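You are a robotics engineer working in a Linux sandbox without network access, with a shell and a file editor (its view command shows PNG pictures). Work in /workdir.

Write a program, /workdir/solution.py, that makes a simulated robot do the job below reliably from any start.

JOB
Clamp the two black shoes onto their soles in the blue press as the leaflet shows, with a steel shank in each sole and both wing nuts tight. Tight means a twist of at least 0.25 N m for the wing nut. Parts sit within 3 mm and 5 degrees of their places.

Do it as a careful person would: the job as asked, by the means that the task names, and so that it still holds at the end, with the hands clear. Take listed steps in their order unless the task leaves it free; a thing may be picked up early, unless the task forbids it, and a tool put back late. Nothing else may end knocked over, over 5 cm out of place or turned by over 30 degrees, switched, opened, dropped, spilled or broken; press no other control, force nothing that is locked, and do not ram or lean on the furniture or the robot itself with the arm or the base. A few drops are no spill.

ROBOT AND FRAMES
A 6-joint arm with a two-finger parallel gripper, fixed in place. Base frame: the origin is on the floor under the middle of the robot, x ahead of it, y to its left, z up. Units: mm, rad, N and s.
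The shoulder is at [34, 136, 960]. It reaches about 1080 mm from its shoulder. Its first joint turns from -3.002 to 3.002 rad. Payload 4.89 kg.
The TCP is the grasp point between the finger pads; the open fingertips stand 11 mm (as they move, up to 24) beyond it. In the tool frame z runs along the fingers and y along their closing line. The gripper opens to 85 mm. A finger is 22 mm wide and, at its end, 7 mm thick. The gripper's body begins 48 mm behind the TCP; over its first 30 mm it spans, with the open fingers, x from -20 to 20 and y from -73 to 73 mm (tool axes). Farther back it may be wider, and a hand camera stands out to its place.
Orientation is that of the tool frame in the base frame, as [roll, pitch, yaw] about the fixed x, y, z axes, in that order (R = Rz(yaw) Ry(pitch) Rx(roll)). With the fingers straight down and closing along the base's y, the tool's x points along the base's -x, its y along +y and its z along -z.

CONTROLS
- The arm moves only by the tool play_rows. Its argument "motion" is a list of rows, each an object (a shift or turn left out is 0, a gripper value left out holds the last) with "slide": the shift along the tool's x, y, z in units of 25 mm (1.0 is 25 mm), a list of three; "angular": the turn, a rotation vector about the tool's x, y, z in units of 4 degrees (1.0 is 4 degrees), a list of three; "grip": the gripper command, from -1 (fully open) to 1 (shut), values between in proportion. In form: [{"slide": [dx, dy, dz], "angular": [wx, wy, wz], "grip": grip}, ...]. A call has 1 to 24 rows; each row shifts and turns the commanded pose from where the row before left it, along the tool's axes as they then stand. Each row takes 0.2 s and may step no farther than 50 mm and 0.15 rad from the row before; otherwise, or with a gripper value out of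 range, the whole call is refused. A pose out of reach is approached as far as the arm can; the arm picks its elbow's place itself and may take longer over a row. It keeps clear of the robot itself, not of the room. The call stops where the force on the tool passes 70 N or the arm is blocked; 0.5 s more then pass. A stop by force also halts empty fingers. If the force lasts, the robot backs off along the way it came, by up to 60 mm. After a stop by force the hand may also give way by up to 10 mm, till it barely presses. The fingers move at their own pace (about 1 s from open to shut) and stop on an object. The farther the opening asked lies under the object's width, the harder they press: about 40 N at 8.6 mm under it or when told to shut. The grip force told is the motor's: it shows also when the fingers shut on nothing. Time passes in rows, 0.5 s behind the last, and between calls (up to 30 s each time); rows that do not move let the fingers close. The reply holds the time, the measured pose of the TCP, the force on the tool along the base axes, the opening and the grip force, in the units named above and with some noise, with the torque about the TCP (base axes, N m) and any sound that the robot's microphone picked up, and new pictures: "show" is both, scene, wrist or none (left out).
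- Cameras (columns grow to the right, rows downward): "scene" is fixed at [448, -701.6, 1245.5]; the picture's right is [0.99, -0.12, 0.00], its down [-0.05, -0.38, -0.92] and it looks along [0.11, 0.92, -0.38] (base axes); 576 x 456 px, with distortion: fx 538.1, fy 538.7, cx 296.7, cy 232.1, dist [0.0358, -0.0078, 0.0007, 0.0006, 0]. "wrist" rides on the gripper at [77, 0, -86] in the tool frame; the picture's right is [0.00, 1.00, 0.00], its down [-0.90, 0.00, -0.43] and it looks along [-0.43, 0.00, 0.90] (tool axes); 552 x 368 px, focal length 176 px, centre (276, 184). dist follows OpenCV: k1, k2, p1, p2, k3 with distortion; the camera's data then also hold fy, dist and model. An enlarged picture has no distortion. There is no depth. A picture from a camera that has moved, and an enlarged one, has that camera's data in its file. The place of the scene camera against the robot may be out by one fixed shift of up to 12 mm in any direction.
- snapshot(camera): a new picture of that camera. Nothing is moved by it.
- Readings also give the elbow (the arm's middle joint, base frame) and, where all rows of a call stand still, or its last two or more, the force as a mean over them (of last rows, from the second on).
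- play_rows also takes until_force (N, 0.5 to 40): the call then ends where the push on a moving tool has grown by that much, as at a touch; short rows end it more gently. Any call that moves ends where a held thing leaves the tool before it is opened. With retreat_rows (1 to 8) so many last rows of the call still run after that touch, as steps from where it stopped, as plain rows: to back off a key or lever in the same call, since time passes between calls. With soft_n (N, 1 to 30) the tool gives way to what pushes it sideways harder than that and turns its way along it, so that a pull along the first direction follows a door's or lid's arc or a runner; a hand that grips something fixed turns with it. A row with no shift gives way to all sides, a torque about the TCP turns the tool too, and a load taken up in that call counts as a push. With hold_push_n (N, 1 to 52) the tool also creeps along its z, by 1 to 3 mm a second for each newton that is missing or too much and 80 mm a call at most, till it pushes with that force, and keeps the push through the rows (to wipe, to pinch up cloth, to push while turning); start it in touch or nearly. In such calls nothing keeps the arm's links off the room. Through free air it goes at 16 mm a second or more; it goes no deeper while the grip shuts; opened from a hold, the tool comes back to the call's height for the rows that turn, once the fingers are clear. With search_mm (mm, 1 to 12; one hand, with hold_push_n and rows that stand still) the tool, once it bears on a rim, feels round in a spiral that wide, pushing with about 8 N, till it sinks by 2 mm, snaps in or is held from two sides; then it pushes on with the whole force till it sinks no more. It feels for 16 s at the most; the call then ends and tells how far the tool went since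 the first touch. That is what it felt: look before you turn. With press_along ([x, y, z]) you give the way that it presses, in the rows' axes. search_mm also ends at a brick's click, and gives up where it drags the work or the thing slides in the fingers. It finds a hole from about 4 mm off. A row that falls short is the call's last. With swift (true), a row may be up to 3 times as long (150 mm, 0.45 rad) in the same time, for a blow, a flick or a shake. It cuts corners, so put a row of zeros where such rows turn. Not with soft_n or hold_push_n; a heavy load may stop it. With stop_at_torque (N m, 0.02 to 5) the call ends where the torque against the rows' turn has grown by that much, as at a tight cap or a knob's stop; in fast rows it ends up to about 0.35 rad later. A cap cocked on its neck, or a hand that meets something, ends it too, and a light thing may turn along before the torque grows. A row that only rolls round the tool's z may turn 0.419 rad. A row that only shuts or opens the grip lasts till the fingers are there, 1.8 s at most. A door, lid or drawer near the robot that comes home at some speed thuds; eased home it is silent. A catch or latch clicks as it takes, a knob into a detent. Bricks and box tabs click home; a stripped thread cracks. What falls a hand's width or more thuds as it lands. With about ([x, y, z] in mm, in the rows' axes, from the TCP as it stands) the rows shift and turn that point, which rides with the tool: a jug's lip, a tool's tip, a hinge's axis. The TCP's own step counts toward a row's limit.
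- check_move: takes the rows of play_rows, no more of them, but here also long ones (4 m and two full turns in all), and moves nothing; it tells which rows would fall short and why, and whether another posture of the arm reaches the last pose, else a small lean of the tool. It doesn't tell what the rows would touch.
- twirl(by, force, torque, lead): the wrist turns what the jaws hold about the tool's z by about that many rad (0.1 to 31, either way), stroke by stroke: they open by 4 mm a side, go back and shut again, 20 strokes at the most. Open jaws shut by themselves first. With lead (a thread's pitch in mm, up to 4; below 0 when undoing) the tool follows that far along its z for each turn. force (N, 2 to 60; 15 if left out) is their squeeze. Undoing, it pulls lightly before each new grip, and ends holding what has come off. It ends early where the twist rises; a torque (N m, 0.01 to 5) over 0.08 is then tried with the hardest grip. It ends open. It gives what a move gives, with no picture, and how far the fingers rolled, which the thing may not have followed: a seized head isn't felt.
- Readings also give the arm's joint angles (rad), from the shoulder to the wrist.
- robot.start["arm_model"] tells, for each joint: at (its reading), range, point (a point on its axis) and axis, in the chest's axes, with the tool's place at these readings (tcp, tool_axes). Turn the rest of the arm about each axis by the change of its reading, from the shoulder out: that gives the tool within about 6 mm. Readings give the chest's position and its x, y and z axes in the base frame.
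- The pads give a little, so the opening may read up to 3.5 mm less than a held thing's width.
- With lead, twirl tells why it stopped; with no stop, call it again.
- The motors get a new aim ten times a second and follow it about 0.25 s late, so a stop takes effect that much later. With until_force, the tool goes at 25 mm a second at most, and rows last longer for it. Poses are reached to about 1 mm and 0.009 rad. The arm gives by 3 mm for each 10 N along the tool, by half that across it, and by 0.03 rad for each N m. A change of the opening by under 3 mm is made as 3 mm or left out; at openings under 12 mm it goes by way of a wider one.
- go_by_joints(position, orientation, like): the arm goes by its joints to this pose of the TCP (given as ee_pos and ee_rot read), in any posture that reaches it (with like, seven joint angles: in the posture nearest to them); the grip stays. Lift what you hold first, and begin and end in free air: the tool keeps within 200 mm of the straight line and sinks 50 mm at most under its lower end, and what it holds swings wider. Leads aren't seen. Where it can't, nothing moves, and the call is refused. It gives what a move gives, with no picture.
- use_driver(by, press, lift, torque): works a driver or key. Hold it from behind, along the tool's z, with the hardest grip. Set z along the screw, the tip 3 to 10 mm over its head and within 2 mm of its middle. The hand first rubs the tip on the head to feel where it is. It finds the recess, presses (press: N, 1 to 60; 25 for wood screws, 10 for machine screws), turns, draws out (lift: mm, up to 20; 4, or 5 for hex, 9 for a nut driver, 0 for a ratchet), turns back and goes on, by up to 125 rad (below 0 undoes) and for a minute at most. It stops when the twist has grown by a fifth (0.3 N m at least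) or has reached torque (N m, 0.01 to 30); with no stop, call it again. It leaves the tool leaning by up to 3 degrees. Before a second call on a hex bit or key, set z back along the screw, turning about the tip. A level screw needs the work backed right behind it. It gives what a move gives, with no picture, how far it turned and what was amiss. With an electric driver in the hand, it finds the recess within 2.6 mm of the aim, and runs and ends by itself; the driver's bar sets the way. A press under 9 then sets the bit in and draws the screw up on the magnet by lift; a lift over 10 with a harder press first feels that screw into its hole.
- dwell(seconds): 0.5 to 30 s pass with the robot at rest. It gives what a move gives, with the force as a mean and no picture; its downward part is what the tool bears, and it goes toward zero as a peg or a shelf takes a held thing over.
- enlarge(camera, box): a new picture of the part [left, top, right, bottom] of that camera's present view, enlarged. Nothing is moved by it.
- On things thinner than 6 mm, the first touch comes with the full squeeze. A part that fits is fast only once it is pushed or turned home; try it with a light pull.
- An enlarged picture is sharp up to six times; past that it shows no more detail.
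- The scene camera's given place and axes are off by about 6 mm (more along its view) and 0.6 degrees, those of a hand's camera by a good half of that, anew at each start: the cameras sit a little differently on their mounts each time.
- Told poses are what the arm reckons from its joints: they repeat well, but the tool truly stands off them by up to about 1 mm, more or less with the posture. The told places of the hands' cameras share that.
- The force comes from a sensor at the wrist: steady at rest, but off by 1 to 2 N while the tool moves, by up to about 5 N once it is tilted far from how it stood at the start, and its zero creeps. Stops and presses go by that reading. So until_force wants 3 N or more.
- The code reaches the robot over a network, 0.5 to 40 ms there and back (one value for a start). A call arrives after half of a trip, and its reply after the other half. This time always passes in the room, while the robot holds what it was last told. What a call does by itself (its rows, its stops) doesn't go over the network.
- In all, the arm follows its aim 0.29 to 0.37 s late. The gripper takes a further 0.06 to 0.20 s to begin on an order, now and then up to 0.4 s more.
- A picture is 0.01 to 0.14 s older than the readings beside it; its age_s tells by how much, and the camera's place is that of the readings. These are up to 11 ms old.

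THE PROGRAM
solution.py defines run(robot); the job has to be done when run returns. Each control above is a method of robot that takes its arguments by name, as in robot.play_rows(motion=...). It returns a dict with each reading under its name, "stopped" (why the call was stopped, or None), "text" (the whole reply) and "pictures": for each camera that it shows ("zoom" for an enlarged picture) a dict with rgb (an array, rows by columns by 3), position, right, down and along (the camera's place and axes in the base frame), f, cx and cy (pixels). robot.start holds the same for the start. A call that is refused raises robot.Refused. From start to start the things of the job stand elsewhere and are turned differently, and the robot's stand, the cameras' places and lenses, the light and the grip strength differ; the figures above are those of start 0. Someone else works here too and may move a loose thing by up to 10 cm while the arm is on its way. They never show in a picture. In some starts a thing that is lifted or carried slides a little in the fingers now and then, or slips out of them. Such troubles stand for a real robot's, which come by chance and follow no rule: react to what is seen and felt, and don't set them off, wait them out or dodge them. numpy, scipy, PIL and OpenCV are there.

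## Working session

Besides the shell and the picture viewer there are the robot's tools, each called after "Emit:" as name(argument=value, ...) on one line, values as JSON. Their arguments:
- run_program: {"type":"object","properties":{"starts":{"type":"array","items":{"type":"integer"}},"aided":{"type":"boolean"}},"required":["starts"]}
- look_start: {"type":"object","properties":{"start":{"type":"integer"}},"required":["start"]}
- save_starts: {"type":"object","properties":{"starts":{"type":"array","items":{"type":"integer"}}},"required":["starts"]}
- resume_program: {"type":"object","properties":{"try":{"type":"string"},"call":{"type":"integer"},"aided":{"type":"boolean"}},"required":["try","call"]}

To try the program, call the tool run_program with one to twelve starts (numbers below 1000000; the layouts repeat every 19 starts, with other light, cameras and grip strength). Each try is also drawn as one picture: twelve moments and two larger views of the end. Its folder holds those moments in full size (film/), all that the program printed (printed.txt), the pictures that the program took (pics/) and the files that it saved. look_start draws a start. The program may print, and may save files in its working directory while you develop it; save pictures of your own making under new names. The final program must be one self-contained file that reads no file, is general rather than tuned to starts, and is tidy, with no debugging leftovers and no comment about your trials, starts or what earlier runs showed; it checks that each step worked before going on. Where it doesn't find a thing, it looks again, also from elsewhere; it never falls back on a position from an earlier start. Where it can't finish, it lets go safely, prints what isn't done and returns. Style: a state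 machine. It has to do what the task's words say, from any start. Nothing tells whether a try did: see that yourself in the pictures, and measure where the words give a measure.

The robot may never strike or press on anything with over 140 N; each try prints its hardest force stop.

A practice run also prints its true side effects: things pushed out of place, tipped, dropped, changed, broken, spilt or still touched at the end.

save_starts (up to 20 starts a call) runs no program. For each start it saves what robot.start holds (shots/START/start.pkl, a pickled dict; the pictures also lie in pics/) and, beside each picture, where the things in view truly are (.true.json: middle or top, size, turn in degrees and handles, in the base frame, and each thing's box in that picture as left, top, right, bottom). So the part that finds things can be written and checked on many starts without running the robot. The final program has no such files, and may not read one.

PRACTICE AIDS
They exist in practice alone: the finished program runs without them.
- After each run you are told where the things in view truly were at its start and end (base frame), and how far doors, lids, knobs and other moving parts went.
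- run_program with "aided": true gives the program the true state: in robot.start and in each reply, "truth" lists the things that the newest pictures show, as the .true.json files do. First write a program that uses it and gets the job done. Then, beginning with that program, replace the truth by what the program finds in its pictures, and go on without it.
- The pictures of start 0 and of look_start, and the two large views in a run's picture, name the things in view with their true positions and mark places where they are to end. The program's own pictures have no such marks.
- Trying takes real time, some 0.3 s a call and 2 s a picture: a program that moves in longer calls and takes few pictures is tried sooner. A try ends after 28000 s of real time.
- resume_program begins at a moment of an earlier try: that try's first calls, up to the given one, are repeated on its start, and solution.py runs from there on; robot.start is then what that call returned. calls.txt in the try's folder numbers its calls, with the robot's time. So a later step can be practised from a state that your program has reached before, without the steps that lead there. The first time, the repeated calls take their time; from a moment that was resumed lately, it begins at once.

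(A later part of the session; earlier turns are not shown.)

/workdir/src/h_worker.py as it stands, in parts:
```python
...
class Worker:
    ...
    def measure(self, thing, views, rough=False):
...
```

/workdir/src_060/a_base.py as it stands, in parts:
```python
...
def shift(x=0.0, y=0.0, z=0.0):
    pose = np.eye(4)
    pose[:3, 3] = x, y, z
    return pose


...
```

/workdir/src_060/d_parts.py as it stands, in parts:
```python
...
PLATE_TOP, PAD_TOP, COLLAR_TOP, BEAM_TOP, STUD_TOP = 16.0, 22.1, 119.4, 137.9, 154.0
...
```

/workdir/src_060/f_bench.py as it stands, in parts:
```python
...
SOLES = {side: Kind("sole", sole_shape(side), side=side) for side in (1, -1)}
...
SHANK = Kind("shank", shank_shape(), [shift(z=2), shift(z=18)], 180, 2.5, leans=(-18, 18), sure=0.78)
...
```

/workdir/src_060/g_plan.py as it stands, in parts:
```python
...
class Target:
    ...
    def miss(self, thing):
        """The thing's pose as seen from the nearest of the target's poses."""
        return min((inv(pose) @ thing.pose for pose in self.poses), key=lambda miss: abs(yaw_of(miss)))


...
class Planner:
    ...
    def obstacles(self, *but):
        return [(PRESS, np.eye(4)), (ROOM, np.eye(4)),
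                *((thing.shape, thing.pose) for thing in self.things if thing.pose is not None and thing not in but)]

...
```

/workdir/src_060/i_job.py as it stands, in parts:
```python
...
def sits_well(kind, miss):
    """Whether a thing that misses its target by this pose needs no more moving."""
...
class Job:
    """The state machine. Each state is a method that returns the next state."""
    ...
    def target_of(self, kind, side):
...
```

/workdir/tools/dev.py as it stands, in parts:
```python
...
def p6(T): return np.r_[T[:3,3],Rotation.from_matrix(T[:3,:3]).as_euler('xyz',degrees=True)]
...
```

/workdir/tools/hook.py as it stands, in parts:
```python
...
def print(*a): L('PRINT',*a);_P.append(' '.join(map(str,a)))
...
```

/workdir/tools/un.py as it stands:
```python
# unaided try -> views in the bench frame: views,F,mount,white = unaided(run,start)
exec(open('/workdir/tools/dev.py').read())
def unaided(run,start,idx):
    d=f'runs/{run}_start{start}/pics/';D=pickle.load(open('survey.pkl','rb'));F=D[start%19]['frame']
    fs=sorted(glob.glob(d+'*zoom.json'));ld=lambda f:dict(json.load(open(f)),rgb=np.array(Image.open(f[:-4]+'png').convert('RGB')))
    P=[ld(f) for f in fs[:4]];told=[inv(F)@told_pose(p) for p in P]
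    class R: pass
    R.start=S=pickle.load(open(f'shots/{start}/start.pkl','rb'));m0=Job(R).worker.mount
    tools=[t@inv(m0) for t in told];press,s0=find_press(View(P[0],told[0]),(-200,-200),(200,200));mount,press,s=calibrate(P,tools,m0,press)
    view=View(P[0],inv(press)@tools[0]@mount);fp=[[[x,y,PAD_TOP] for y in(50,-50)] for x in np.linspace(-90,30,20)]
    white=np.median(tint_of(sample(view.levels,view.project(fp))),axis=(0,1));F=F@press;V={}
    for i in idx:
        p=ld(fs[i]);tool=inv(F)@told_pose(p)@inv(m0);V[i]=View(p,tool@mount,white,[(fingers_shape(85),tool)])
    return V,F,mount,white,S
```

View /workdir/v/m421.png

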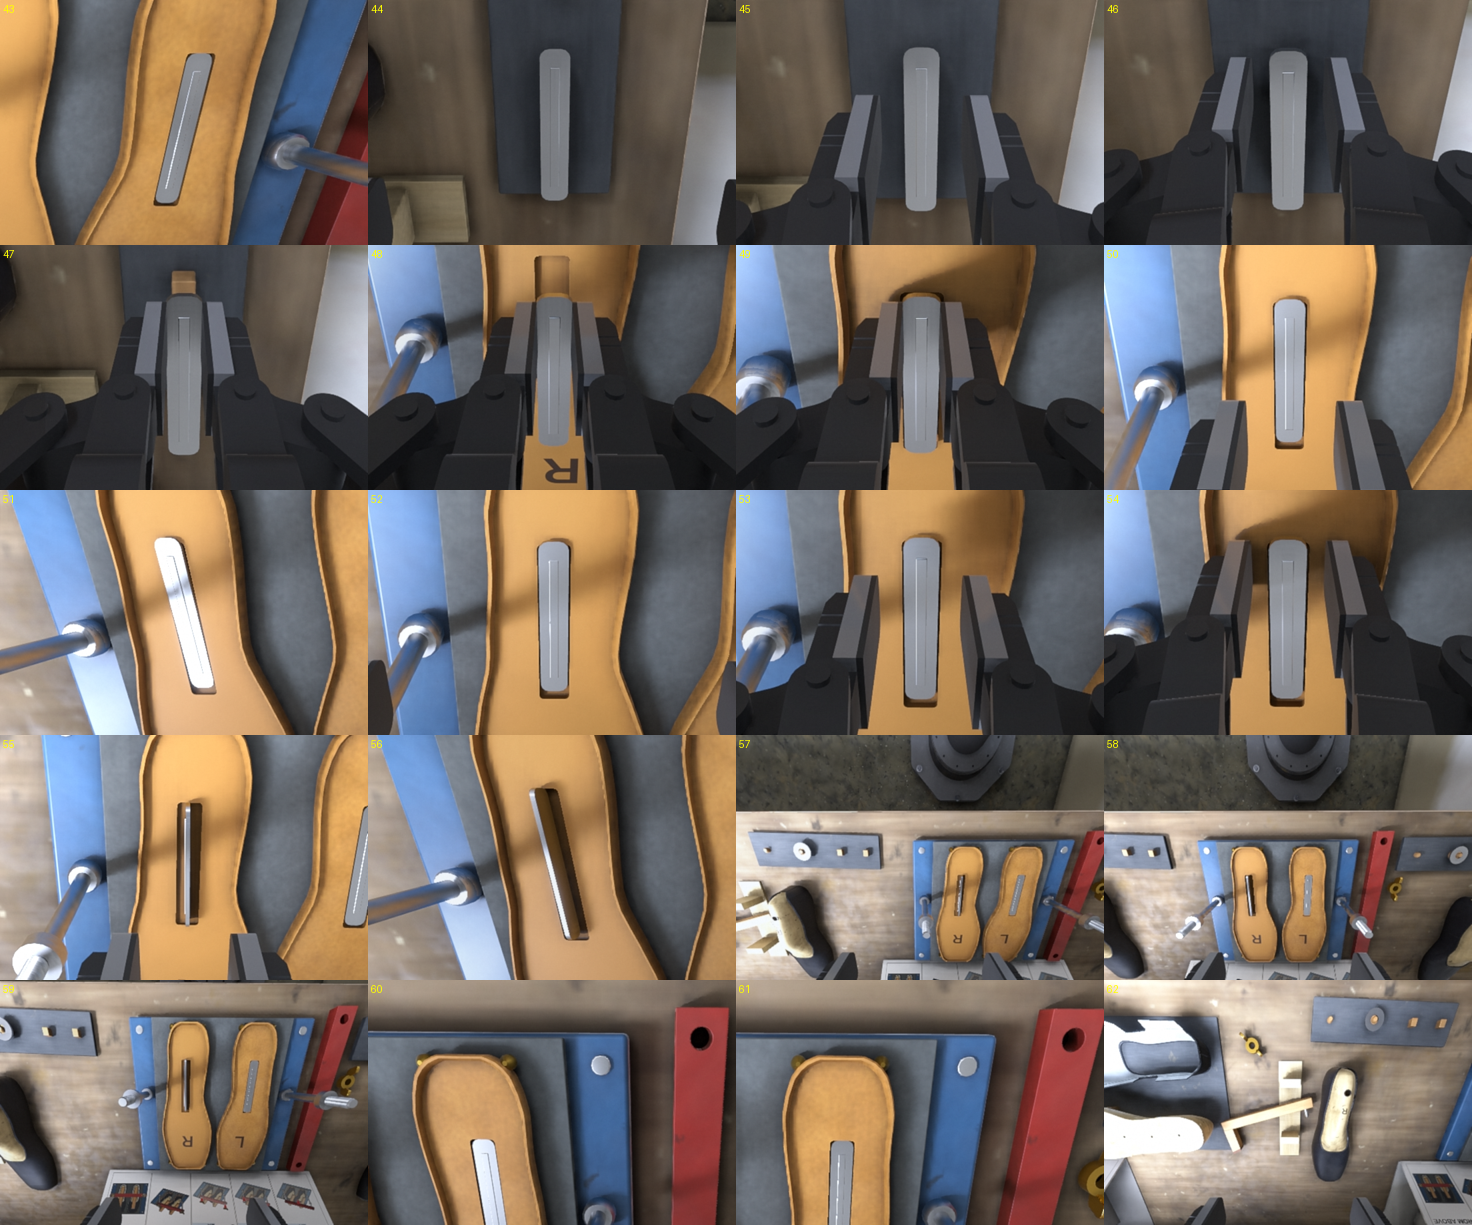

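```bash
cd /workdir; export OMP_NUM_THREADS=1; cat tools/dev.py | head -30; grep -n "class Target" -A28 src/g_plan.py; sed -n 1,16p src/d_parts.py; grep -n "def sole_shape" -A22 src/d_parts.py; python3 - <<'E'
import glob
from PIL import Image,ImageDraw
fs=sorted(glob.glob('runs/060_start421/pics/*zoom.png'))
idx=list(range(24,44))
W,H=368,245
im=Image.new('RGB',(W*4,H*5))
for k,i in enumerate(idx):
    t=Image.open(fs[i]).convert('RGB').resize((W,H));ImageDraw.Draw(t).text((3,3),str(i),fill=(255,255,0));im.paste(t,(k%4*W,k//4*H))
im.save('v/m421b.png')
E
```

```text
import glob,pickle,json,sys,time
from PIL import Image
sys.path.insert(0,'/workdir/tools')
from mont import mont
for f in sorted(glob.glob('/workdir/src/*.py')): exec(compile(open(f).read(),f,'exec'))
np.set_printoptions(precision=2,suppress=True,linewidth=200)
def p6(T): return np.r_[T[:3,3],Rotation.from_matrix(T[:3,:3]).as_euler('xyz',degrees=True)]
def loadpics(d):
    out=[]
    for f in sorted(glob.glob(d+'/pics/*zoom.png')):
        p=json.load(open(f[:-3]+'json'));p['rgb']=np.array(Image.open(f).convert('RGB'));out.append(p)
    return out
def overlay(view,items,scale=1.5,crop=True,size=None,gamma=.75,others=()):
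    P=[view.project(apply(T,view.edges_of(S,T,others)[0][:,0])) for S,T in items]
    P=np.concatenate(P) if P else np.zeros((0,2))
    lo,hi=np.zeros(2),view.size.astype(float)
    if crop and len(P): lo=np.maximum(P.min(0)-15,0);hi=np.minimum(P.max(0)+15,view.size)
    if size: scale=min(size[0]/(hi-lo)[0],size[1]/(hi-lo)[1])
    M=np.array([[scale,0,-lo[0]*scale],[0,scale,-lo[1]*scale]])
    im=cv2.warpAffine((255*(view.rgb/255)**gamma).astype(np.uint8),M,tuple(((hi-lo)*scale).astype(int)),flags=cv2.INTER_CUBIC)
    for p in (P-lo)*scale: cv2.circle(im,tuple(np.round(p*4).astype(int)),3,(0,255,0),-1,cv2.LINE_AA,2)
    return im
def show(ims,cols=1,out='/workdir/v/a.png'): mont([Image.fromarray(i) for i in ims],out,cols)
def gridview(view,T,xr,yr,z,s,grid=10,axes=(0,1,2)):
    xs=np.arange(xr[0],xr[1],1/s);ys=np.arange(yr[1],yr[0],-1/s)
    X,Y=np.meshgrid(xs,ys);P=np.zeros(X.shape+(3,));P[...,axes[0]]=X;P[...,axes[1]]=Y;P[...,axes[2]]=z
    im=np.clip(sample(view.rgb,view.project(apply(T,P)),cv2.INTER_CUBIC),0,255)
    if not grid: return im
    im=(255*(im/255.)**.75).astype(np.uint8)
    for x in range(int(np.ceil(xr[0]/grid))*grid,xr[1],grid):
127:class Target:
128-    """Poses that are equally good to put a thing in, and those that it then comes to rest in.
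129-
130-    From the height entry on, the thing has to go straight down, and at the height drop it is let go.
131-    The marks are its points that have to be right; a tight fit may have to be felt for. The hand
132-    may have to come with its heading in a range, or to open wider than the grasp needs. For a
133-    makeshift target, any grasp will do, and a rough fit."""
134-
135-    def __init__(self, poses, entry=3.0, drop=0.0, marks=None, tight=False, headings=(-180, 180),
136-                 opening=0, outcomes=None, makeshift=False):
137-        self.poses, self.outcomes, self.entry, self.drop = poses, outcomes or poses, entry, drop
138-        self.marks, self.tight, self.headings, self.opening = marks, tight, headings, opening
139-        self.makeshift = makeshift
140-
141-    def admits(self, tool):
142-        return tilt_of(tool) > 126 and self.headings[0] <= heading_of(tool) <= self.headings[1]
143-
144-    def miss(self, thing):
145-        """The thing's pose as seen from the nearest of the target's poses."""
146-        return min((inv(pose) @ thing.pose for pose in self.poses), key=lambda miss: abs(yaw_of(miss)))
147-
148-
149-Errand = collections.namedtuple("Errand", "thing grasp target goal outcome cost")
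150-
151-
152-class Planner:
153-    """Knows where things are, and finds grasps and ways that keep clear of them."""
154-
155-    def __init__(self, arm):


# ---------------------------------------------------------------- the things

BENCH_HEIGHT = 740.0
BENCH_FRONT, BENCH_BACK, BENCH_SIDE = -165.0, 335.0, 562.0
PLATE_TOP, PAD_TOP, COLLAR_TOP, BEAM_TOP, STUD_TOP = 16.0, 22.1, 119.4, 137.9, 154.0
STUD_X, STUD_Y, SOLE_Y = -19.8, 116.15, 50.0
SOLE_FLOOR, SOLE_RIM, SOLE_WAIST, GUIDE_HEIGHT = 6.0, 11.7, 59.6, 11.0
RECESS = np.array([-30.4, 3.4, 3.0])
LAST_HOLE = np.array([-72.0, 0.0, 75.0])
SADDLE_PIN_X, SADDLE_BAR_Z = -70.0, 15.2
SADDLE_BAR, SADDLE_LEG = np.array([0, 0, 23.1]), np.array([75.75, 0, -2])
REST_TOP = 51.5
# A wing nut's hub is held best at this angle to its wings, and is this wide there.
HUB_FLAT, HUB_WIDTH, THREAD_PITCH = 22.5, 18.7, 1.5
73:def sole_shape(side):
74-    outline = inset(sided(SOLE_OUTLINE, side), -0.6) - [0.25, 0]
75-    shape = Shape(3, hiding=False).ring(outline, SOLE_RIM).ring(outline, 0, -EZ)
76-    shape.ring(inset(outline, 1.3), SOLE_RIM, wall=0)
77-    shape.spacing = 1.5
78-    shape.ring(sided(rectangle(-38.9, 38.9, -7.2, 7.2) + RECESS[:2], side), SOLE_FLOOR + 0.5, wall=0)
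79-    for half in (outline[outline[:, 0] < 0], outline[outline[:, 0] > -12]):
80-        shape.fill(half[ConvexHull(half).vertices], 0, SOLE_FLOOR)
81-    return shape.painted(np.c_[0.85 * outline, np.full(len(outline), SOLE_FLOOR)], GUM)
82-
83-
84-def shoe_shape(side):
85-    outline = inset(SOLE_OUTLINE, 3.3) - [0.25, 0]
86-    up, heel, toe = np.r_[SHOE_PROFILE, SHOE_PROFILE[-2::-1] * [1, -1, -1]].T
87-    arches = []
88-    for x, height, blend in SHOE_SECTIONS:
89-        left = np.interp(x, *outline[outline[:, 1] > 0][::-1].T)
90-        right = np.interp(x, *outline[outline[:, 1] < 0].T)
91-        across = (left + right + (left - right) * (heel + blend * (toe - heel))) / 2
92-        arches.append(sided(np.c_[x * np.where(up > 0, 1, 0.993), across, height * up], side))
93-    shape = Shape(4).loft(np.array(arches))
94-    shape.spacing = 2
95-    topline = sided(SHOE_TOPLINE, side)
```

View /workdir/v/m421b.png

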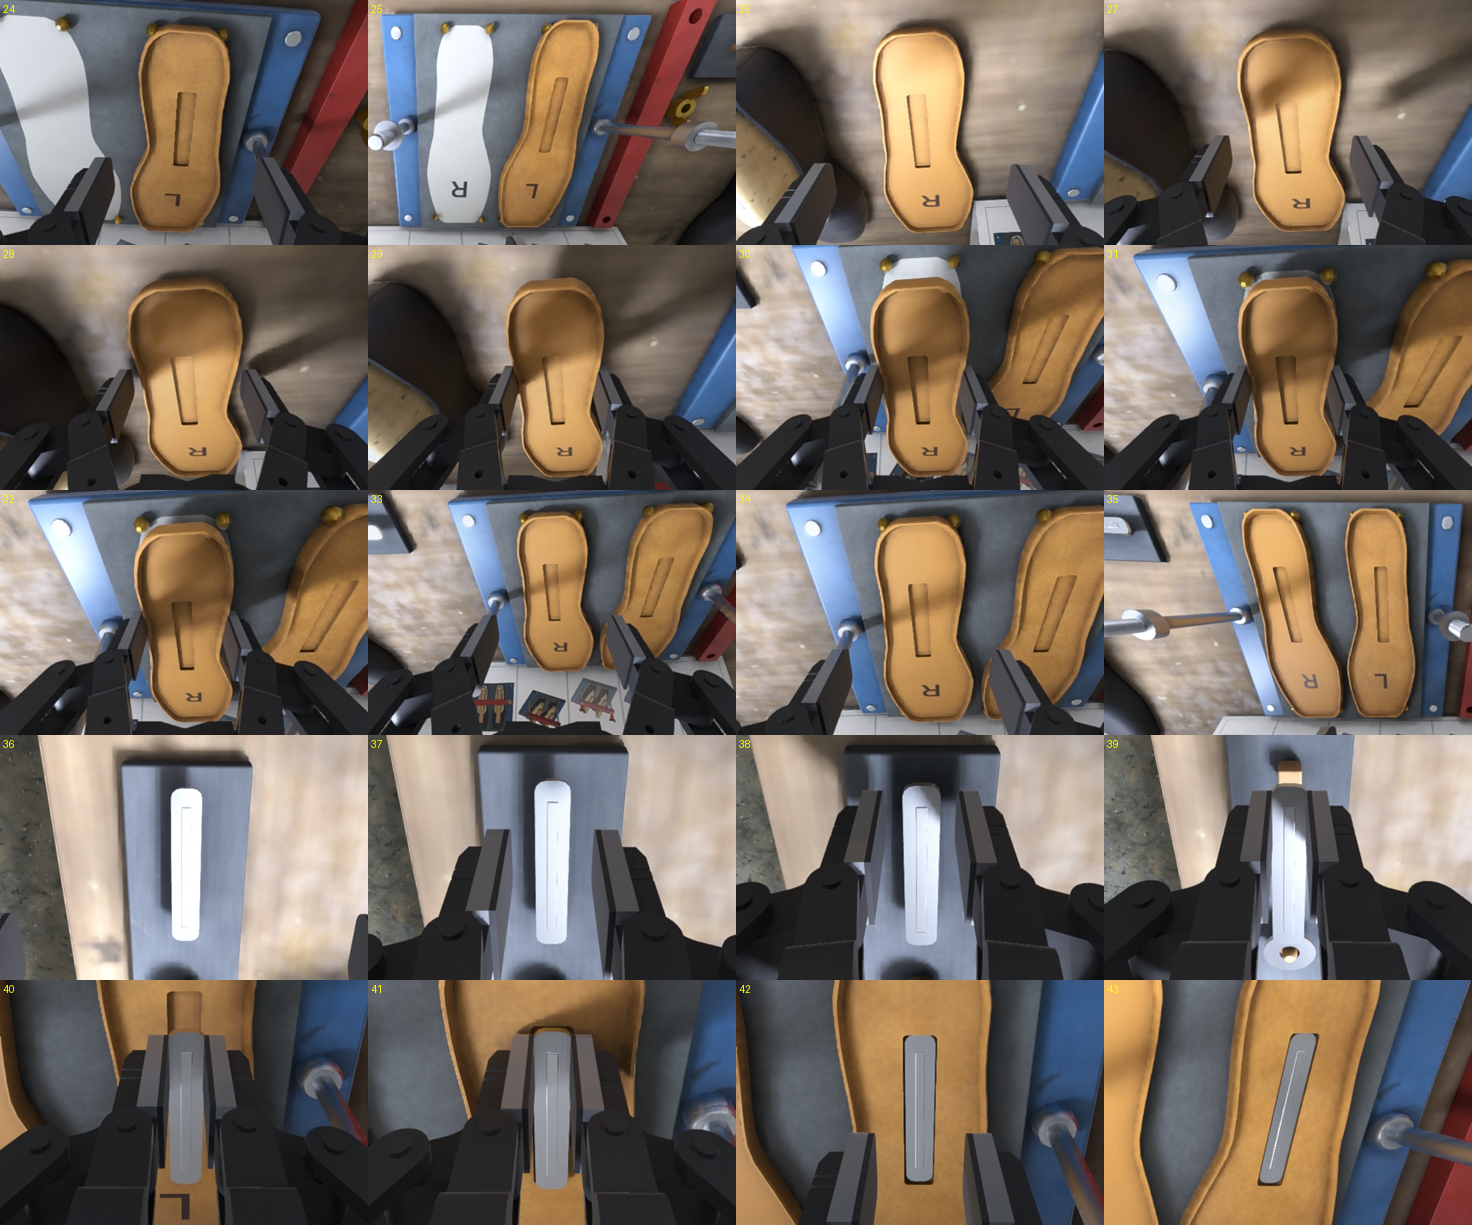

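```bash
cd /workdir; export OMP_NUM_THREADS=1; cat > /tmp/t1.py <<'E'
exec(open('/workdir/tools/un.py').read())
V,F,mount,white,S=unaided('060',421,[34,35,42,43,50,51,52,53,54,55,56,57,58,59,24,25])
class R: start=S
job=Job(R);w=job.worker;pl=job.planner
others=pl.obstacles()
soles={}
for side,idx in((1,(24,25)),(-1,(34,35))):
    th=[t for t in job.things if t.kind is SOLES[side]][0];th.pose=shift(0,side*50,PAD_TOP)
    w.measure(th,[V[i] for i in idx],rough=True);print('sole',side,p6(th.pose));job.placed[SOLES[side],side]=th
for side,idx,k in((1,(42,43),0),(-1,(50,51),1),(-1,(52,53,54),1)):
    t=job.target_of(SHANK,side);th=[t for t in job.things if t.kind is SHANK][k]
    for tw in (0,1):
        th.pose=t.poses[tw]
        w.measure(th,[V[i] for i in idx],rough=True);m=t.miss(th);print(side,idx,p6(m),sits_well(SHANK,m))
pickle.dump(0,open('/tmp/x','wb'))
E
python3 /tmp/t1.py; sed -n 186,226p runs/060_start421/calls.txt | tr '\n' ';'
```

```text
sole 1 [-0.19 49.46 22.55  0.    0.   -0.23]
sole -1 [  0.45 -49.5   22.44  -0.     0.     0.55]
1 (42, 43) [-0.39 -0.21  1.28 -0.    0.   -0.1 ] True
1 (42, 43) [ 0.39  0.21  1.28  0.   -0.   -0.1 ] True
-1 (50, 51) [-2.75  0.24  2.82 -0.49  2.64 -0.21] False
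-1 (50, 51) [ 2.75 -0.24  2.82  0.49 -2.64 -0.21] False
-1 (52, 53, 54) [-2.59 -0.07  2.35 -0.71  2.56 -0.11] False
-1 (52, 53, 54) [ 2.59  0.07  2.35  0.71 -2.56 -0.11] False
186 297.1 s play_rows;187 298.4 s play_rows;188 299.6 s play_rows;189 299.6 s enlarge;190 301.3 s play_rows;191 302.6 s play_rows;192 303.8 s play_rows;193 305.0 s play_rows;194 305.1 s enlarge;195 305.9 s play_rows;196 307.6 s play_rows;197 309.0 s play_rows;198 310.2 s play_rows;199 311.5 s play_rows;200 311.5 s enlarge;201 313.4 s play_rows;202 315.6 s play_rows;203 316.9 s play_rows;204 316.9 s enlarge;205 320.6 s play_rows;206 321.8 s play_rows;207 321.8 s enlarge;208 324.0 s play_rows;209 326.6 s play_rows;210 327.9 s play_rows;211 327.9 s enlarge;212 330.8 s play_rows;213 332.0 s play_rows;214 332.0 s enlarge;215 333.9 s play_rows;216 336.0 s play_rows;217 337.2 s play_rows;218 338.7 s play_rows;219 340.5 s play_rows;220 341.7 s play_rows;221 341.8 s enlarge;222 343.6 s play_rows;223 345.7 s play_rows;224 346.9 s play_rows;225 346.9 s enlarge;226 348.4 s play_rows;
```

```bash
cd /workdir; cat tools/rs4.py; cat tools/hook.py; ls tools; sed -n 1,126p src/g_plan.py; sed -n 152,252p src/g_plan.py; grep -n "def glints" -A16 src/e_vision.py
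```

```text
# resume state for the unaided try 053_start414 (washers on, nut beside the plate)
exec(open('/workdir/tools/un.py').read())
V,F,mount,white,S=unaided('053',414,[*range(4,11),119,120])
class R: start=S
j=Job(R);views=[V[i] for i in range(4,11)]
for t in j.things:
    ob=j.planner.obstacles(t);t.pose,s=t.kind.search(views,ob,False,[flat(*at[:2,3],0,yaw_of(at)) for sh,at in ob if sh is SADDLE.shape] if t.kind is REST else ())
for st in STEPS[:11]:
    tg=j.target_of(*st);t=min((t for t in j.loose() if t.kind is st[0]),key=lambda t:apart(t.pose,tg.poses[0])[0]);t.pose=tg.poses[0];j.placed[st]=t
nuts=sorted((t for t in j.things if t.kind is NUT),key=lambda t:t.pose[1,3])
nuts[0].pose,s=NUT.search([V[119],V[120]],j.planner.obstacles(nuts[0]),True);print(s,[p6(t.pose) for t in nuts],apply(inv(F),[172,726,751]),file=sys.stderr)
pickle.dump([dict(frame=F,mount=mount,white=white,things=[t.pose for t in j.things],tool=shift(20,-20),start=S)],open('resume.pkl','wb'))
s=open('tools/rs.py').read();print(s[s.index("_ji="):s.rindex("'''")])


# ---- development hooks
import pickle,time,os,traceback,sys
np.set_printoptions(precision=1,suppress=True,linewidth=200)
_f=open('log.txt','w');_t0=time.process_time();_V=[];_F=[];_W=[None];_depth=[0];_truth=[None];_calls=[0]
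import builtins
def L(*a): builtins.print(f'{_calls[0]:3d}',*a,file=_f,flush=True)
def p6(T): return None if T is None else ' '.join(f'{x:.1f}' for x in np.r_[T[:3,3],Rotation.from_matrix(T[:3,:3]).as_euler('xyz',degrees=True)])
def tp6(T): return p6(T@turn(EY,180))
Arm.force=property(lambda a:np.array(a.reading.get('mean force',a.reading['contact_force']))@a.frame[:3,:3])
_KEY={'sole':'gum','shoe':'black','saddle':'press saddle'}
def terr(shape,T):
    k=[k for k in ON_BENCH if k.shape is shape]
    if not _truth[0] or not k or T is None: return ''
    k=k[0];F=_W[0].arm.frame;c=apply(T,shape.bounds.mean(0))
    tr=[(c-apply(inv(F),t['centre']),wrap(yaw_of(F@T)-t['yaw'],k.period or 1e-3),t['tilt']) for t in _truth[0] if _KEY.get(k.name,k.name) in t['name'] and 'tilt' in t]
    if not tr: return ''
    e=min(tr,key=lambda e:np.linalg.norm(e[0]));return f'| err {e[0]} {e[1]:.1f} tilt {e[2]}'
_seen={}
def _changes(truth):
    w=_W[0];F=inv(w.arm.frame)
    for t in truth:
        if 'centre' not in t: continue
        old=_seen.setdefault(t['name'],[]);c=np.array(t['centre'],float)
        if any(np.linalg.norm(c-o)<3 for o in old): continue
        old.append(c)
        if _calls[0]>36 and not (w.held and _KEY.get(w.held.name,w.held.name) in t['name']): L('  NEWPOS',t['name'],apply(F,c),round(wrap(t.get('yaw',0)+yaw_of(F))),t.get('tilt'))
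CHAOS={};DRILL=[];_J=[None];_n=[0]
_chaos=[False];_dropped=collections.Counter()
LATE={};_late=[0];MOST={}
_hv=Worker.hover
def _hover(w,goal,pts):
    if _late[0]==2:
        _late[0]=0;_chaos[0]=True;d=_rng.normal(0,5,2);L('CHAOS hover',d)
        w.arm.move(shift(*d,8)@goal) if _chaos.__setitem__(0,False) is None else 0
        _chaos[0]=True;w.move(shift(*d,6)@goal)
    return _hv(w,goal,pts)
Worker.hover=_hover
_tr=Worker.travel
def _travel(w,*a,**k):
    j=_J[0]
    if w.held and not k and (DRILL and j.step or _dropped[w.held]<1 and _rng.random()<CHAOS.get(w.held.name,0)): _chaos[0]=True;_dropped[w.held]+=1;_n[0]+=1
    elif w.held and not k and j.step and _dropped[w.held]<MOST.get(w.held.name,1) and _rng.random()<LATE.get(w.held.name,0): _late[0]=_rng.integers(1,3);_dropped[w.held]+=1
    try: return _tr(w,*a,**k)
    finally: _chaos[0]=False;_late[0]*=_late[0]==2
Worker.travel=_travel
_ch,_fin,_to,_ALL=Job.choose,Job.finish,Job.target_of,list(STEPS)
def _choose(j):
    _J[0]=j
    if DRILL:
        if _n[0]>=DRILL[0][1]+1: return _finish(j,'passed')
        if getattr(j,'_n',0)!=_n[0]: j._n=_n[0];j.troubles=j.surveys=j.errands=0;j.planner.failures.clear()
        s=_ALL[DRILL[0][0]];STEPS.remove(s);STEPS.insert(0,s)
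        if j.troubles>7 or j.surveys>1: return State.FINISH
    return _ch(j)
def _finish(j,how='FAILED'):
    if DRILL:
        print('the drill',DRILL.pop(0),how,_n[0]);_n[0]=0;j.troubles=j.surveys=j.errands=0
        if DRILL: return State.RECOVER
    return _fin(j)
def _target_of(j,*a):
    if not DRILL: return _to(j,*a)
    old=j.placed;j.placed={}
    for st in _ALL[:2]+_ALL[4:6]: t=Thing(st[0]);t.pose=_to(j,*st).poses[0];j.placed[st]=t
    try: return _to(j,*a)
    finally: j.placed=old
_pl=Job.place
def _place(j):
    if DRILL and j.step and _n[0]>=DRILL[0][1]: _n[0]+=1;j.step=None;j.worker.put_back();return State.SEARCH
    return _pl(j)
Job.choose,Job.finish,Job.target_of,Job.place=_choose,_finish,_target_of,_place
_lf=Worker.look_for
def _look_for(w,th,*a):
    h=th.hint;_lf(w,th,*a);F=inv(w.arm.frame)
    tr=[(apply(F,t['centre']),t) for t in _truth[0] or [] if _KEY.get(th.name,th.name) in t['name'] and 'tilt' in t]
    c,t=min(tr,key=lambda x:np.linalg.norm((x[0]-h[:3,3])[:2]),default=(None,None))
    L('SOUGHT',th.name,h[:3,3].round().astype(int),'true',None if t is None else (c.round().astype(int).tolist(),t['tilt']),'NOT FOUND' if th.pose is None else f'found {tilt_of(th.pose):.0f} '+terr(th.shape,th.pose).split('tilt')[0])
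Worker.look_for=_look_for
class Spy:
    def __init__(s,r):
        global _rng;_rng=np.random.default_rng(int(np.sum(r.start['pictures']['wrist']['rgb'],dtype=np.int64)));s.r=r;s.start=r.start;s.Refused=r.Refused
    def __getattr__(s,n):
        def call(**k):
            drop=n=='play_rows' and _chaos[0]
            if drop:
                _chaos[0]=False;rows=k['motion'];i=_rng.integers(len(rows) if _rng.random()<.25 else min(8,len(rows)));rows=[dict(x) for x in rows[:min(i+2,14)]];i=min(i,len(rows)-1)
                rows[i]['grip']=grip_value(_W[0].arm.opening+25);k=dict(motion=rows+[{}]*7+[{'grip':1},{}])
            elif n=='play_rows' and _late[0]==1 and 1<len(k['motion'])<24 and 'slide' in k['motion'][0]:
                drop=True;_late[0]=0;rows=k['motion'];i=max(0,len(rows)-1-_rng.integers(6));rows=[dict(x) for x in rows[:i+2]]
                if i>8: s.r.play_rows(motion=rows[:i-4]);rows=rows[i-4:];i=4
                rows[i]['grip']=grip_value(_W[0].arm.opening+25);k=dict(motion=rows+[{}]*7+[{'grip':1},{}]);L('CHAOS late')
            r=getattr(s.r,n)(**k);_calls[0]+=1
            if drop: r['stopped']='CHAOS: the held thing left the tool'
            if r.get('truth'):
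                _truth[0]=r['truth'];_changes(r['truth'])
            m=k.get('motion',[])
            if 'ee_pos' in r and _W[0] and (r['stopped'] or len(k)>1 or n!='play_rows' or (m and list(m[0])==['grip'])):
                a=_W[0].arm;old=a.reading;a.reading=r
                L('  ',n[:4],{x:y for x,y in k.items() if x!='motion'} or '',tp6(a.pose),'w',r['width'],'ff',r['finger_force'],'F',a.force,'M',np.round(a.torque,2).tolist(),(r['stopped'] or '').replace('the force on the tool changed by','dF')[:90],
                  *[l for l in r['text'].split('\n') if l.split(':')[0] not in s.start and not l.startswith(('mean force','stopped','joints allow'))])
                a.reading=old
            return r
        return call
def _wrap(c,n,after):
    f=getattr(c,n)
    def g(*a,**k):
        _depth[0]+=1
        try: r=f(*a,**k)
        finally: _depth[0]-=1
        if _depth[0]==0: after(n,r,*a,**k)
        return r
    setattr(c,n,g)
def _fit(n,r,shape,name,views):
    ids=[getattr(v,'id',-1) for v in views]
    if r[0] is not None: _F.append((name,[k.shape for k in ON_BENCH].index(shape) if name!='press' else -1,r[0],ids))
    if n!='fit' and (n!='polish' or r[1]<.6): L(f'  #{len(_F)-1}',n,name,'v',ids[-1:],p6(r[0]),f's={r[1]:.2f}',terr(shape,r[0]))
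for _nm in ('fit','polish','settle'): _wrap(Kind,_nm,lambda n,r,k,pose,views,*a,**kw:_fit(n,r,k.shape,k.name,views))
_wrap(Kind,'search',lambda n,r,k,views,*a,**kw:_fit(n,r,k.shape,k.name,views))
_look=Worker.look
def _l(w,*a,**k):
    v=_look(w,*a,**k);v.id=len(_V)
    _V.append(dict(png=cv2.imencode('.png',v.rgb.astype(np.uint8))[1],f=v.focal,c=v.centre+.5,pose=v.pose,white=v.white,tool=w.arm.pose,w=w.arm.opening,things=[t.pose for t in w.things],truth=_truth[0],frame=w.arm.frame,mount=w.mount,call=_calls[0],in_hand=w.in_hand));return v
Worker.look=_l
_mh=Worker.has_slid
def _m(w,*a,**k):
    th=w.held;_depth[0]+=1
    try: r=_mh(w,*a,**k)
    finally: _depth[0]-=1
    class v: id=len(_V)-1
    d=w.debug
    _fit(('SLID ' if r else 'held ')+f'{d[1]:.2f} {d[2]:.1f} ['+p6(d[3])+']',(w.arm.pose@w.in_hand,d[0]),th.shape,th.kind.name,[v]);return r
Worker.has_slid=_m
_tk=Worker.take
def _t(w,thing,grasp,*a,**k):
    L('TAKE',thing.kind.name,p6(thing.pose),'tool',tp6(thing.pose@grasp.pose),'w',grasp.width,f'cpu {time.process_time()-_t0:.0f}');return _tk(w,thing,grasp,*a,**k)
Worker.take=_t
_wi=Worker.__init__
def _i(w,r): _wi(w,r);_W[0]=w
Worker.__init__=_i
_ri=Retry.__init__
def _r(s,*a): L('RETRY',*a);_ri(s,*a)
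Retry.__init__=_r
for _s in State:
    if hasattr(Job,_s.name.lower()):
        def _g(j,f=getattr(Job,_s.name.lower()),n=_s.name):
            L('==',n,f'cpu {time.process_time()-_t0:.0f}',(p6(j.errand.goal)+' tool '+tp6(j.errand.goal@j.errand.grasp.pose)) if n=='PLACE' else '');return f(j)
        setattr(Job,_s.name.lower(),_g)
_print=print;_P=[]
def print(*a): L('PRINT',*a);_P.append(' '.join(map(str,a)))
_run=run
def run(robot):
    try: _run(Spy(robot))
    except Exception: L(traceback.format_exc());print(traceback.format_exc()[-100:])
    L(f'cpu {time.process_time()-_t0:.0f}');_print(len(_P),_P[-1][:100])
    pickle.dump((_V,_F),open('views.pkl','wb'))
collect.py
dev.py
ed.py
es.sh
es2.py
evalsurvey.py
ex.py
explore1.py
fin.py
final_042.py
final_050.py
final_053.py
final_060.py
hook.py
ih.py
lay.py
lf.py
lg.py
lg.sh
lw.py
m0.py
m1.py
m2.py
m3.py
m4.py
m5.py
mc.py
mcn.py
mk.sh
mkcases.py
mm.py
mont.py
ms.py
ph.py
pl.py
putshoe.py
rs.py
rs2.py
rs3.py
rs4.py
shk.py
sv.py
sw.py
tr.sh
un.py
wall.txt
wp.py


# ---------------------------------------------------------------- planning

STAND_OFF = 70.0
# Grasps that cost this much serve only to bring a thing to where it can be taken better.
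MAKESHIFT = 100.0
# Places along a left sole or shoe with nearly parallel sides: x, the middle's y, and the sides' yaw.
WAIST = ((-15, 3.7, 0.5), (-22, 3.4, 2.0), (-34, 2.8, 3.0), (-48, 1.4, 4.0), (-64, 0.1, 1.5), (-78, 0, 0))


class Grasp:
    """A tool pose in a thing's frame, at which the fingers end at the given tip.

    Beside a thin thing the fingers go deeper by dig, or until they touch what it lies on."""

    def __init__(self, cost, width, spare, tip, yaw=0.0, pitch=0.0, posture=np.eye(4), dig=0.0):
        self.cost, self.width, self.opening, self.dig = cost + abs(pitch) / 8, width, round(width + 2 * spare), dig
        corner = shift(z=11 * abs(np.sin(np.radians(pitch))))
        self.pose = inv(posture) @ corner @ hand(*tip, yaw, pitch) @ shift(z=-fingertip(width))

    def resembles(self, other):
        return abs(self.opening - other.opening) < 3 and sum(apart(self.pose, other.pose)) < 3

    def clears(self, shape):
        """Whether the open fingers come down without brushing the thing itself."""
        fingers = [(fingers_shape(self.opening), self.pose @ shift(z=-back)) for back in (0, 8, 20)]
        return clearance(fingers, [(shape, np.eye(4))], 3) > 2.5


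@functools.cache
def grasps_for(kind):
    """The ways to take a thing of that kind, the best first."""
    side, ends, on_side, grasps = kind.side, (0, 180), (turn(EX, 90), turn(EX, -90)), []
    if kind.name == "sole":
        for (x, y, skew), yaw, pitch in itertools.product(WAIST[2:], ends, (0, 12, 24, -18)):
            cost = MAKESHIFT * (yaw > 0) - x / 4
            grasps.append(Grasp(cost, SOLE_WAIST, 5.5, (x, side * y, 2.0), yaw + side * skew, pitch))
    elif kind.name == "shoe":
        for (x, y, skew), yaw, pitch in itertools.product(WAIST[:2], ends, (0, 14, 28, -14, -28)):
            cost = MAKESHIFT * (yaw > 0) + abs(x + 15) + max(pitch, 0)
            grasps.append(Grasp(cost, 53, 7, (x, side * min(y, 2.6), 13), yaw + side * skew, pitch))
        for posture, yaw, pitch in itertools.product(on_side, ends, (0, 14, -14)):
            tip = apply(posture, [-21, side * 2.6, LAST_HOLE[2] / 2]) - 14 * EZ
            grasps.append(Grasp(MAKESHIFT + 20, LAST_HOLE[2], 5, tip, yaw, pitch, posture))
    elif kind is SHANK:
        for x, yaw, spare in itertools.product((-25, -29, -19, -14, -10), ends, (6, 3, 1)):
            cost = abs(x + 25) / 10 + 10 * (6 - spare)
            grasps.append(Grasp(cost, 12.6, spare, (x, 0, 1), posture=turn(EZ, yaw), dig=2.7))
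    elif kind is BEAM:
        for x, yaw, pitch in itertools.product((-5, -18, -30), ends, (0, 15)):
            grasps.append(Grasp(-x / 5, 28, 6, (x, 0, -6), 0, pitch, turn(EZ, yaw)))
            grasps.append(Grasp(-x / 5, 18, 6, (x, 0, -6), 0, pitch, turn(EZ, yaw) @ turn(EX, 90)))
    elif kind is WASHER:
        for posture in (turn(EZ, yaw) for yaw in range(0, 360, 15)):
            grasps.append(Grasp(0, 27, 6, (0, 0, -5), posture=posture, dig=1))
            # Off a flat ground, only the fingers' low corners get hold of it.
            for pitch in (8, -8, 18, -18, 30, 40, -40, -50):
                x, steep = np.sign(pitch) * (11 * np.cos(np.radians(pitch)) - 1.6), abs(pitch) > 8
                cost = 7 + steep * (MAKESHIFT + 8)
                grasps.append(Grasp(cost, 27, 6 - 2 * steep, (x, 0, 1), 0, pitch, posture, dig=3.5))
            grasps += [Grasp(MAKESHIFT, 27, 4, (0, 0, -4), posture=turn(EY, lean) @ posture)
                       for lean in (-70, -35, 35, 70)]
    elif kind is NUT:
        for yaw, pitch, side in itertools.product(ends, (0, 14, -14, 26, -26), (1, -1)):
            for spare in (6, 3):
                cost = MAKESHIFT * (pitch != 0) + 6 - spare
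                grasps.append(Grasp(cost, HUB_WIDTH, spare, (0, 0, 1), yaw + side * HUB_FLAT, pitch))
            grasps.append(Grasp(MAKESHIFT + 10, 4.2, 6, (12 * side, 0, 12), yaw, pitch))
            grasps.append(Grasp(MAKESHIFT + 15, WING_SPAN, 4, (0, 0, 7), yaw + 90, pitch))
        for landing, yaw, pitch in itertools.product(kind.landings[1:], (90, -90), (0, 20, -20, 42, -42, -52)):
            low_corner = np.sign(yaw * pitch) * min(8.5, 11 * np.cos(np.radians(pitch)))
            for aside in (0,) if pitch else (0, 9.5, -9.5):
                tip = apply(landing, WING_TIP_Z * EZ) * EY + [0, low_corner + aside, 1.5]
                grasps.append(Grasp(MAKESHIFT + 20 + 3 * abs(aside), WING_SPAN, 4, tip, yaw, pitch, landing, dig=1))
    elif kind is SADDLE:
        for x, yaw, pitch in itertools.product((14, 26, 2, 40, -15, 55, -45), ends, (0, 15, -15, 30, -30, 40, -40)):
            cost = ((x - 14) / 6) ** 2 + MAKESHIFT * (abs(x - 14) > 30)
            grasps.append(Grasp(cost, 23.8, 6, (x, 0, SADDLE_BAR_Z + 1), yaw, pitch))
            for posture in on_side:
                grasps.append(Grasp(cost, 15.8, 6, apply(posture, SADDLE_BAR + x * EX) - 7 * EZ, yaw, pitch, posture))
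        by_the_leg = itertools.product(on_side, (90, -90), range(-49, 50, 7), (0, 6, 12, 18), (7, 3))
        for posture, yaw, pitch, down, deep in by_the_leg:
            tip = apply(posture, SADDLE_LEG - down * EZ) - deep * EZ
            cost = MAKESHIFT + 10 + down / 2 - deep + 2 * max(0, abs(pitch) - 28)
            grasps.append(Grasp(cost, 16.1, 4.5, tip, yaw, pitch, posture))
        # Beside a wall the hand has to lean about the bar, which then turns between the closing fingers.
        aslant = itertools.product((0, 90, -90), (12, -12, 25, -25), (14, -15, 40, -45), ends, (0, 20, -20, 36, -36))
        for lying, roll, x, yaw, pitch in aslant:
            posture, (width, deep) = turn(EX, lying + roll), (18, 2) if lying else (25, 9)
            tip = apply(posture, SADDLE_BAR + x * EX) - deep * EZ
            grasps.append(Grasp(2 * MAKESHIFT + abs(roll) + abs(x - 14) / 2, width, 6, tip, yaw, pitch, posture))
        grasps = [grasp for grasp in grasps if grasp.clears(kind.shape)]
    return sorted(grasps, key=lambda grasp: grasp.cost)


def grasps_across(kind, pose):
    """Last-resort grasps from above, for a thing that has fallen into any odd posture.

    A washer has none, and none closes along a nut's axis, which would wedge a finger between its wings."""
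    shape, long = kind.shape, kind.shape.ball[1] > 30
    places, yaws = ((0, 14, -14, 28, -28, 50, -50), (0, 180)) if long else ((0,), range(0, 360, 30))
    for x, yaw in itertools.product(places, yaws):
        posture = inv(flat(*apply(pose, shape.ball[0])[:2], 0, yaw_of(pose) + yaw)) @ pose
        if kind is WASHER or kind is NUT and abs(posture[1, 2]) > 0.6:
            continue
        points = apply(posture, shape.points)
        section = points[np.abs(points[:, 0] - x) < 11]
        if abs(x) < points[:, 0].max() - 5 and len(section) and np.ptp(section[:, 1]) < 77:
            low, high = section.min(axis=0), section.max(axis=0)
            for share, pitch in itertools.product((0.95, 0.7), (0, 22, -22)):
                tip = x, (low[1] + high[1]) / 2, high[2] - share * min(high[2] - low[2], 50)
                yield Grasp(2 * MAKESHIFT + abs(x) / 4 - 9 * share, high[1] - low[1], 4, tip, 0, pitch, posture)


class Thing:
    """A loose thing, with its pose or, while it is lost, the pose near which to look for it."""

    def __init__(self, kind):
        self.kind, self.shape, self.name = kind, kind.shape, kind.name
        self.pose = self.hint = None

    def lose(self, hint):
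        self.pose, self.hint = None, hint


class Planner:
    """Knows where things are, and finds grasps and ways that keep clear of them."""

    def __init__(self, arm):
        self.arm = arm
        self.things = [Thing(kind) for kind in ON_BENCH]
        self.failures = []

    def obstacles(self, *but):
        return [(PRESS, np.eye(4)), (ROOM, np.eye(4)),
                *((thing.shape, thing.pose) for thing in self.things if thing.pose is not None and thing not in but)]

    def hand_cost(self, tool, grasp, obstacles, opening=0):
        """How awkward it is to bring the hand to this pose and work the fingers there."""
        lean = 180 - tilt_of(tool)
        shut, opened = fingers_shape(round(grasp.width)), fingers_shape(opening or grasp.opening)
        lowest = apply(tool, shut.points)[:, 2].min()
        if lean > 54 or lowest < -2 or apply(tool, PALM.points)[:, 2].min() < 8:
            return np.inf
        dug = tool @ shift(z=grasp.dig)
        if grasp.dig and clearance([(shut, dug)], obstacles, 1) < 0.5 < clearance([(opened, dug)], obstacles, 4) - 2.5:
            return np.inf
        reach, backed = self.arm.reach(tool), self.arm.reach(tool @ shift(z=-STAND_OFF))
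        if reach is None or backed is None:
            return np.inf
        pinch = 3 - min(lowest + 2, clearance([(shut, tool), (opened, tool)], obstacles, 3))
        room = min(6 - pinch, clearance(reach[1] + backed[1], obstacles, 18) / 3)
        for back in (4, 25, 50):
            if room > 1:
                room = clearance([(opened, tool @ shift(z=-back))], obstacles, room)
        if room <= 1:
            return np.inf
        grazing = 1 - clearance([(shut, shift(z=z) @ tool) for z in (14, 27, 40)], obstacles, 1)
        if grazing >= 3:
            return np.inf
        digging = grasp.dig * pinch ** 2 + (200 * tool[2, 1] ** 2 if grasp.dig else 0)
        return (6 - room) ** 2 + digging + 6 * grazing ** 2 + lean / 15 + abs(reach[0]) / 2

    def crowds_arm(self, tool):
        """Whether the hand's body or the wrist would touch something at this pose."""
        reach = self.arm.reach(tool)
        return reach is not None and clearance(reach[1], self.obstacles(), 2) < 2

    def errand(self, thing, target, without=None, start=None):
        """The least awkward errand that brings the thing to the target, or None."""
        obstacles, least, best = self.obstacles(thing, without), np.inf, None
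        start = thing.pose if start is None else start
        for grasp in itertools.chain(grasps_for(thing.kind), grasps_across(thing.kind, start)):
            if grasp.cost >= least or grasp.cost >= MAKESHIFT and not target.makeshift:
                break
            goals = [pair for pair in zip(target.poses, target.outcomes) if target.admits(pair[0] @ grasp.pose)]
            if not goals:
                continue
            doubt = 8 * sum(map(grasp.resembles, self.failures))
            taking = grasp.cost + doubt + self.hand_cost(start @ grasp.pose, grasp, obstacles)
            for goal, outcome in goals:
                carrying = taking + apart(start, goal)[0] / 150
                if carrying < least:
                    tool = shift(z=target.drop) @ goal @ grasp.pose
                    cost = carrying + self.hand_cost(tool, grasp, obstacles, target.opening)
                    if cost < least:
                        least, best = cost, Errand(thing, grasp, target, goal, outcome, cost)
        return best

    def free_spots(self, thing, posture, obstacles):
        """Places on the bench top, near the thing and with room all round for it in that posture."""
        spots, distinct = [], []
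        for x, y, yaw in itertools.product(range(-100, 121, 20), range(-500, 501, 20), range(0, 360, 90)):
            spot = flat(x, y, 0, yaw)
            if apply(spot @ posture, thing.shape.points)[:, 0].min() > BENCH_FRONT + 30:
                room = clearance([(thing.shape, spot @ posture)], obstacles, 30)
                if room > 6:
                    room = clearance([(thing.shape, shift(z=40) @ spot @ posture)], obstacles, room)
                beyond_press = y * thing.pose[1, 3] < 0
                spots.append((room - apart(spot, thing.pose)[0] / 25 - 12 * beyond_press, room, spot))
        for _, room, spot in sorted(spots, key=lambda spot: -spot[0]):
            if room > 6 and len(distinct) < 40 and all(sum(apart(spot, other)) > 35 for other in distinct):
                distinct.append(spot)
        return distinct

    def parking(self, thing, leaning=False):
        """A target that takes the thing out of the way. It is let go level, or leaning as it does now."""
        posture = released = thing.kind.resting(thing.pose)
        if leaning:
            released = grounded(thing.shape, inv(flat(*thing.pose[:3, 3], yaw_of(thing.pose))) @ thing.pose)
        spots = self.free_spots(thing, posture, self.obstacles())[:12]
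        return Target([spot @ released for spot in spots], outcomes=[spot @ posture for spot in spots], makeshift=True)

    def stopover(self, thing, onward, aslant, posture):
        """An errand to a place on the bench top from which the thing can well be brought to the onward
        target, or None. The thing is let go aslant and comes to rest in the posture."""
        trips = []
        for spot in self.free_spots(thing, posture, self.obstacles(thing)):
            second = self.errand(thing, onward, start=spot @ posture)
            first = second and self.errand(thing, Target([spot @ aslant], outcomes=[spot @ posture], makeshift=True))
            if first:
                trips.append((first.cost + 2 * second.cost + len(trips), first))
            if len(trips) == 5:
                break
        return min(trips, key=lambda trip: trip[0], default=(0, None))[1]

95:    def glints(self, shortest, longest):
96-        """The pixels at the middle of bright streaks that are so many pixels long."""
97-        bright = cv2.morphologyEx(self.levels[..., 2], cv2.MORPH_TOPHAT, np.ones((7, 7))) > 0.3
98-        _, _, boxes, middles = cv2.connectedComponentsWithStats(bright.astype(np.uint8))
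99-        lengths = np.hypot(*boxes[:, 2:4].T)
100-        return middles[(shortest < lengths) & (lengths < longest)]
101-
102-    def colour_match(self, shape, pose, others=()):
103-        """How well each point of the thing's skin that shows has its colours."""
104-        skin = apply(pose, shape.skin)
105-        return sample(self.likeness(shape.tints), self.project(skin))[self.shows(skin, others)]
106-
107-    def pixels(self, local):
108-        return local[..., :2] / np.maximum(local[..., 2:], 1) * self.focal + self.centre
109-
110-    def project(self, points):
111-        return self.pixels(apply(inv(self.pose), points))
```

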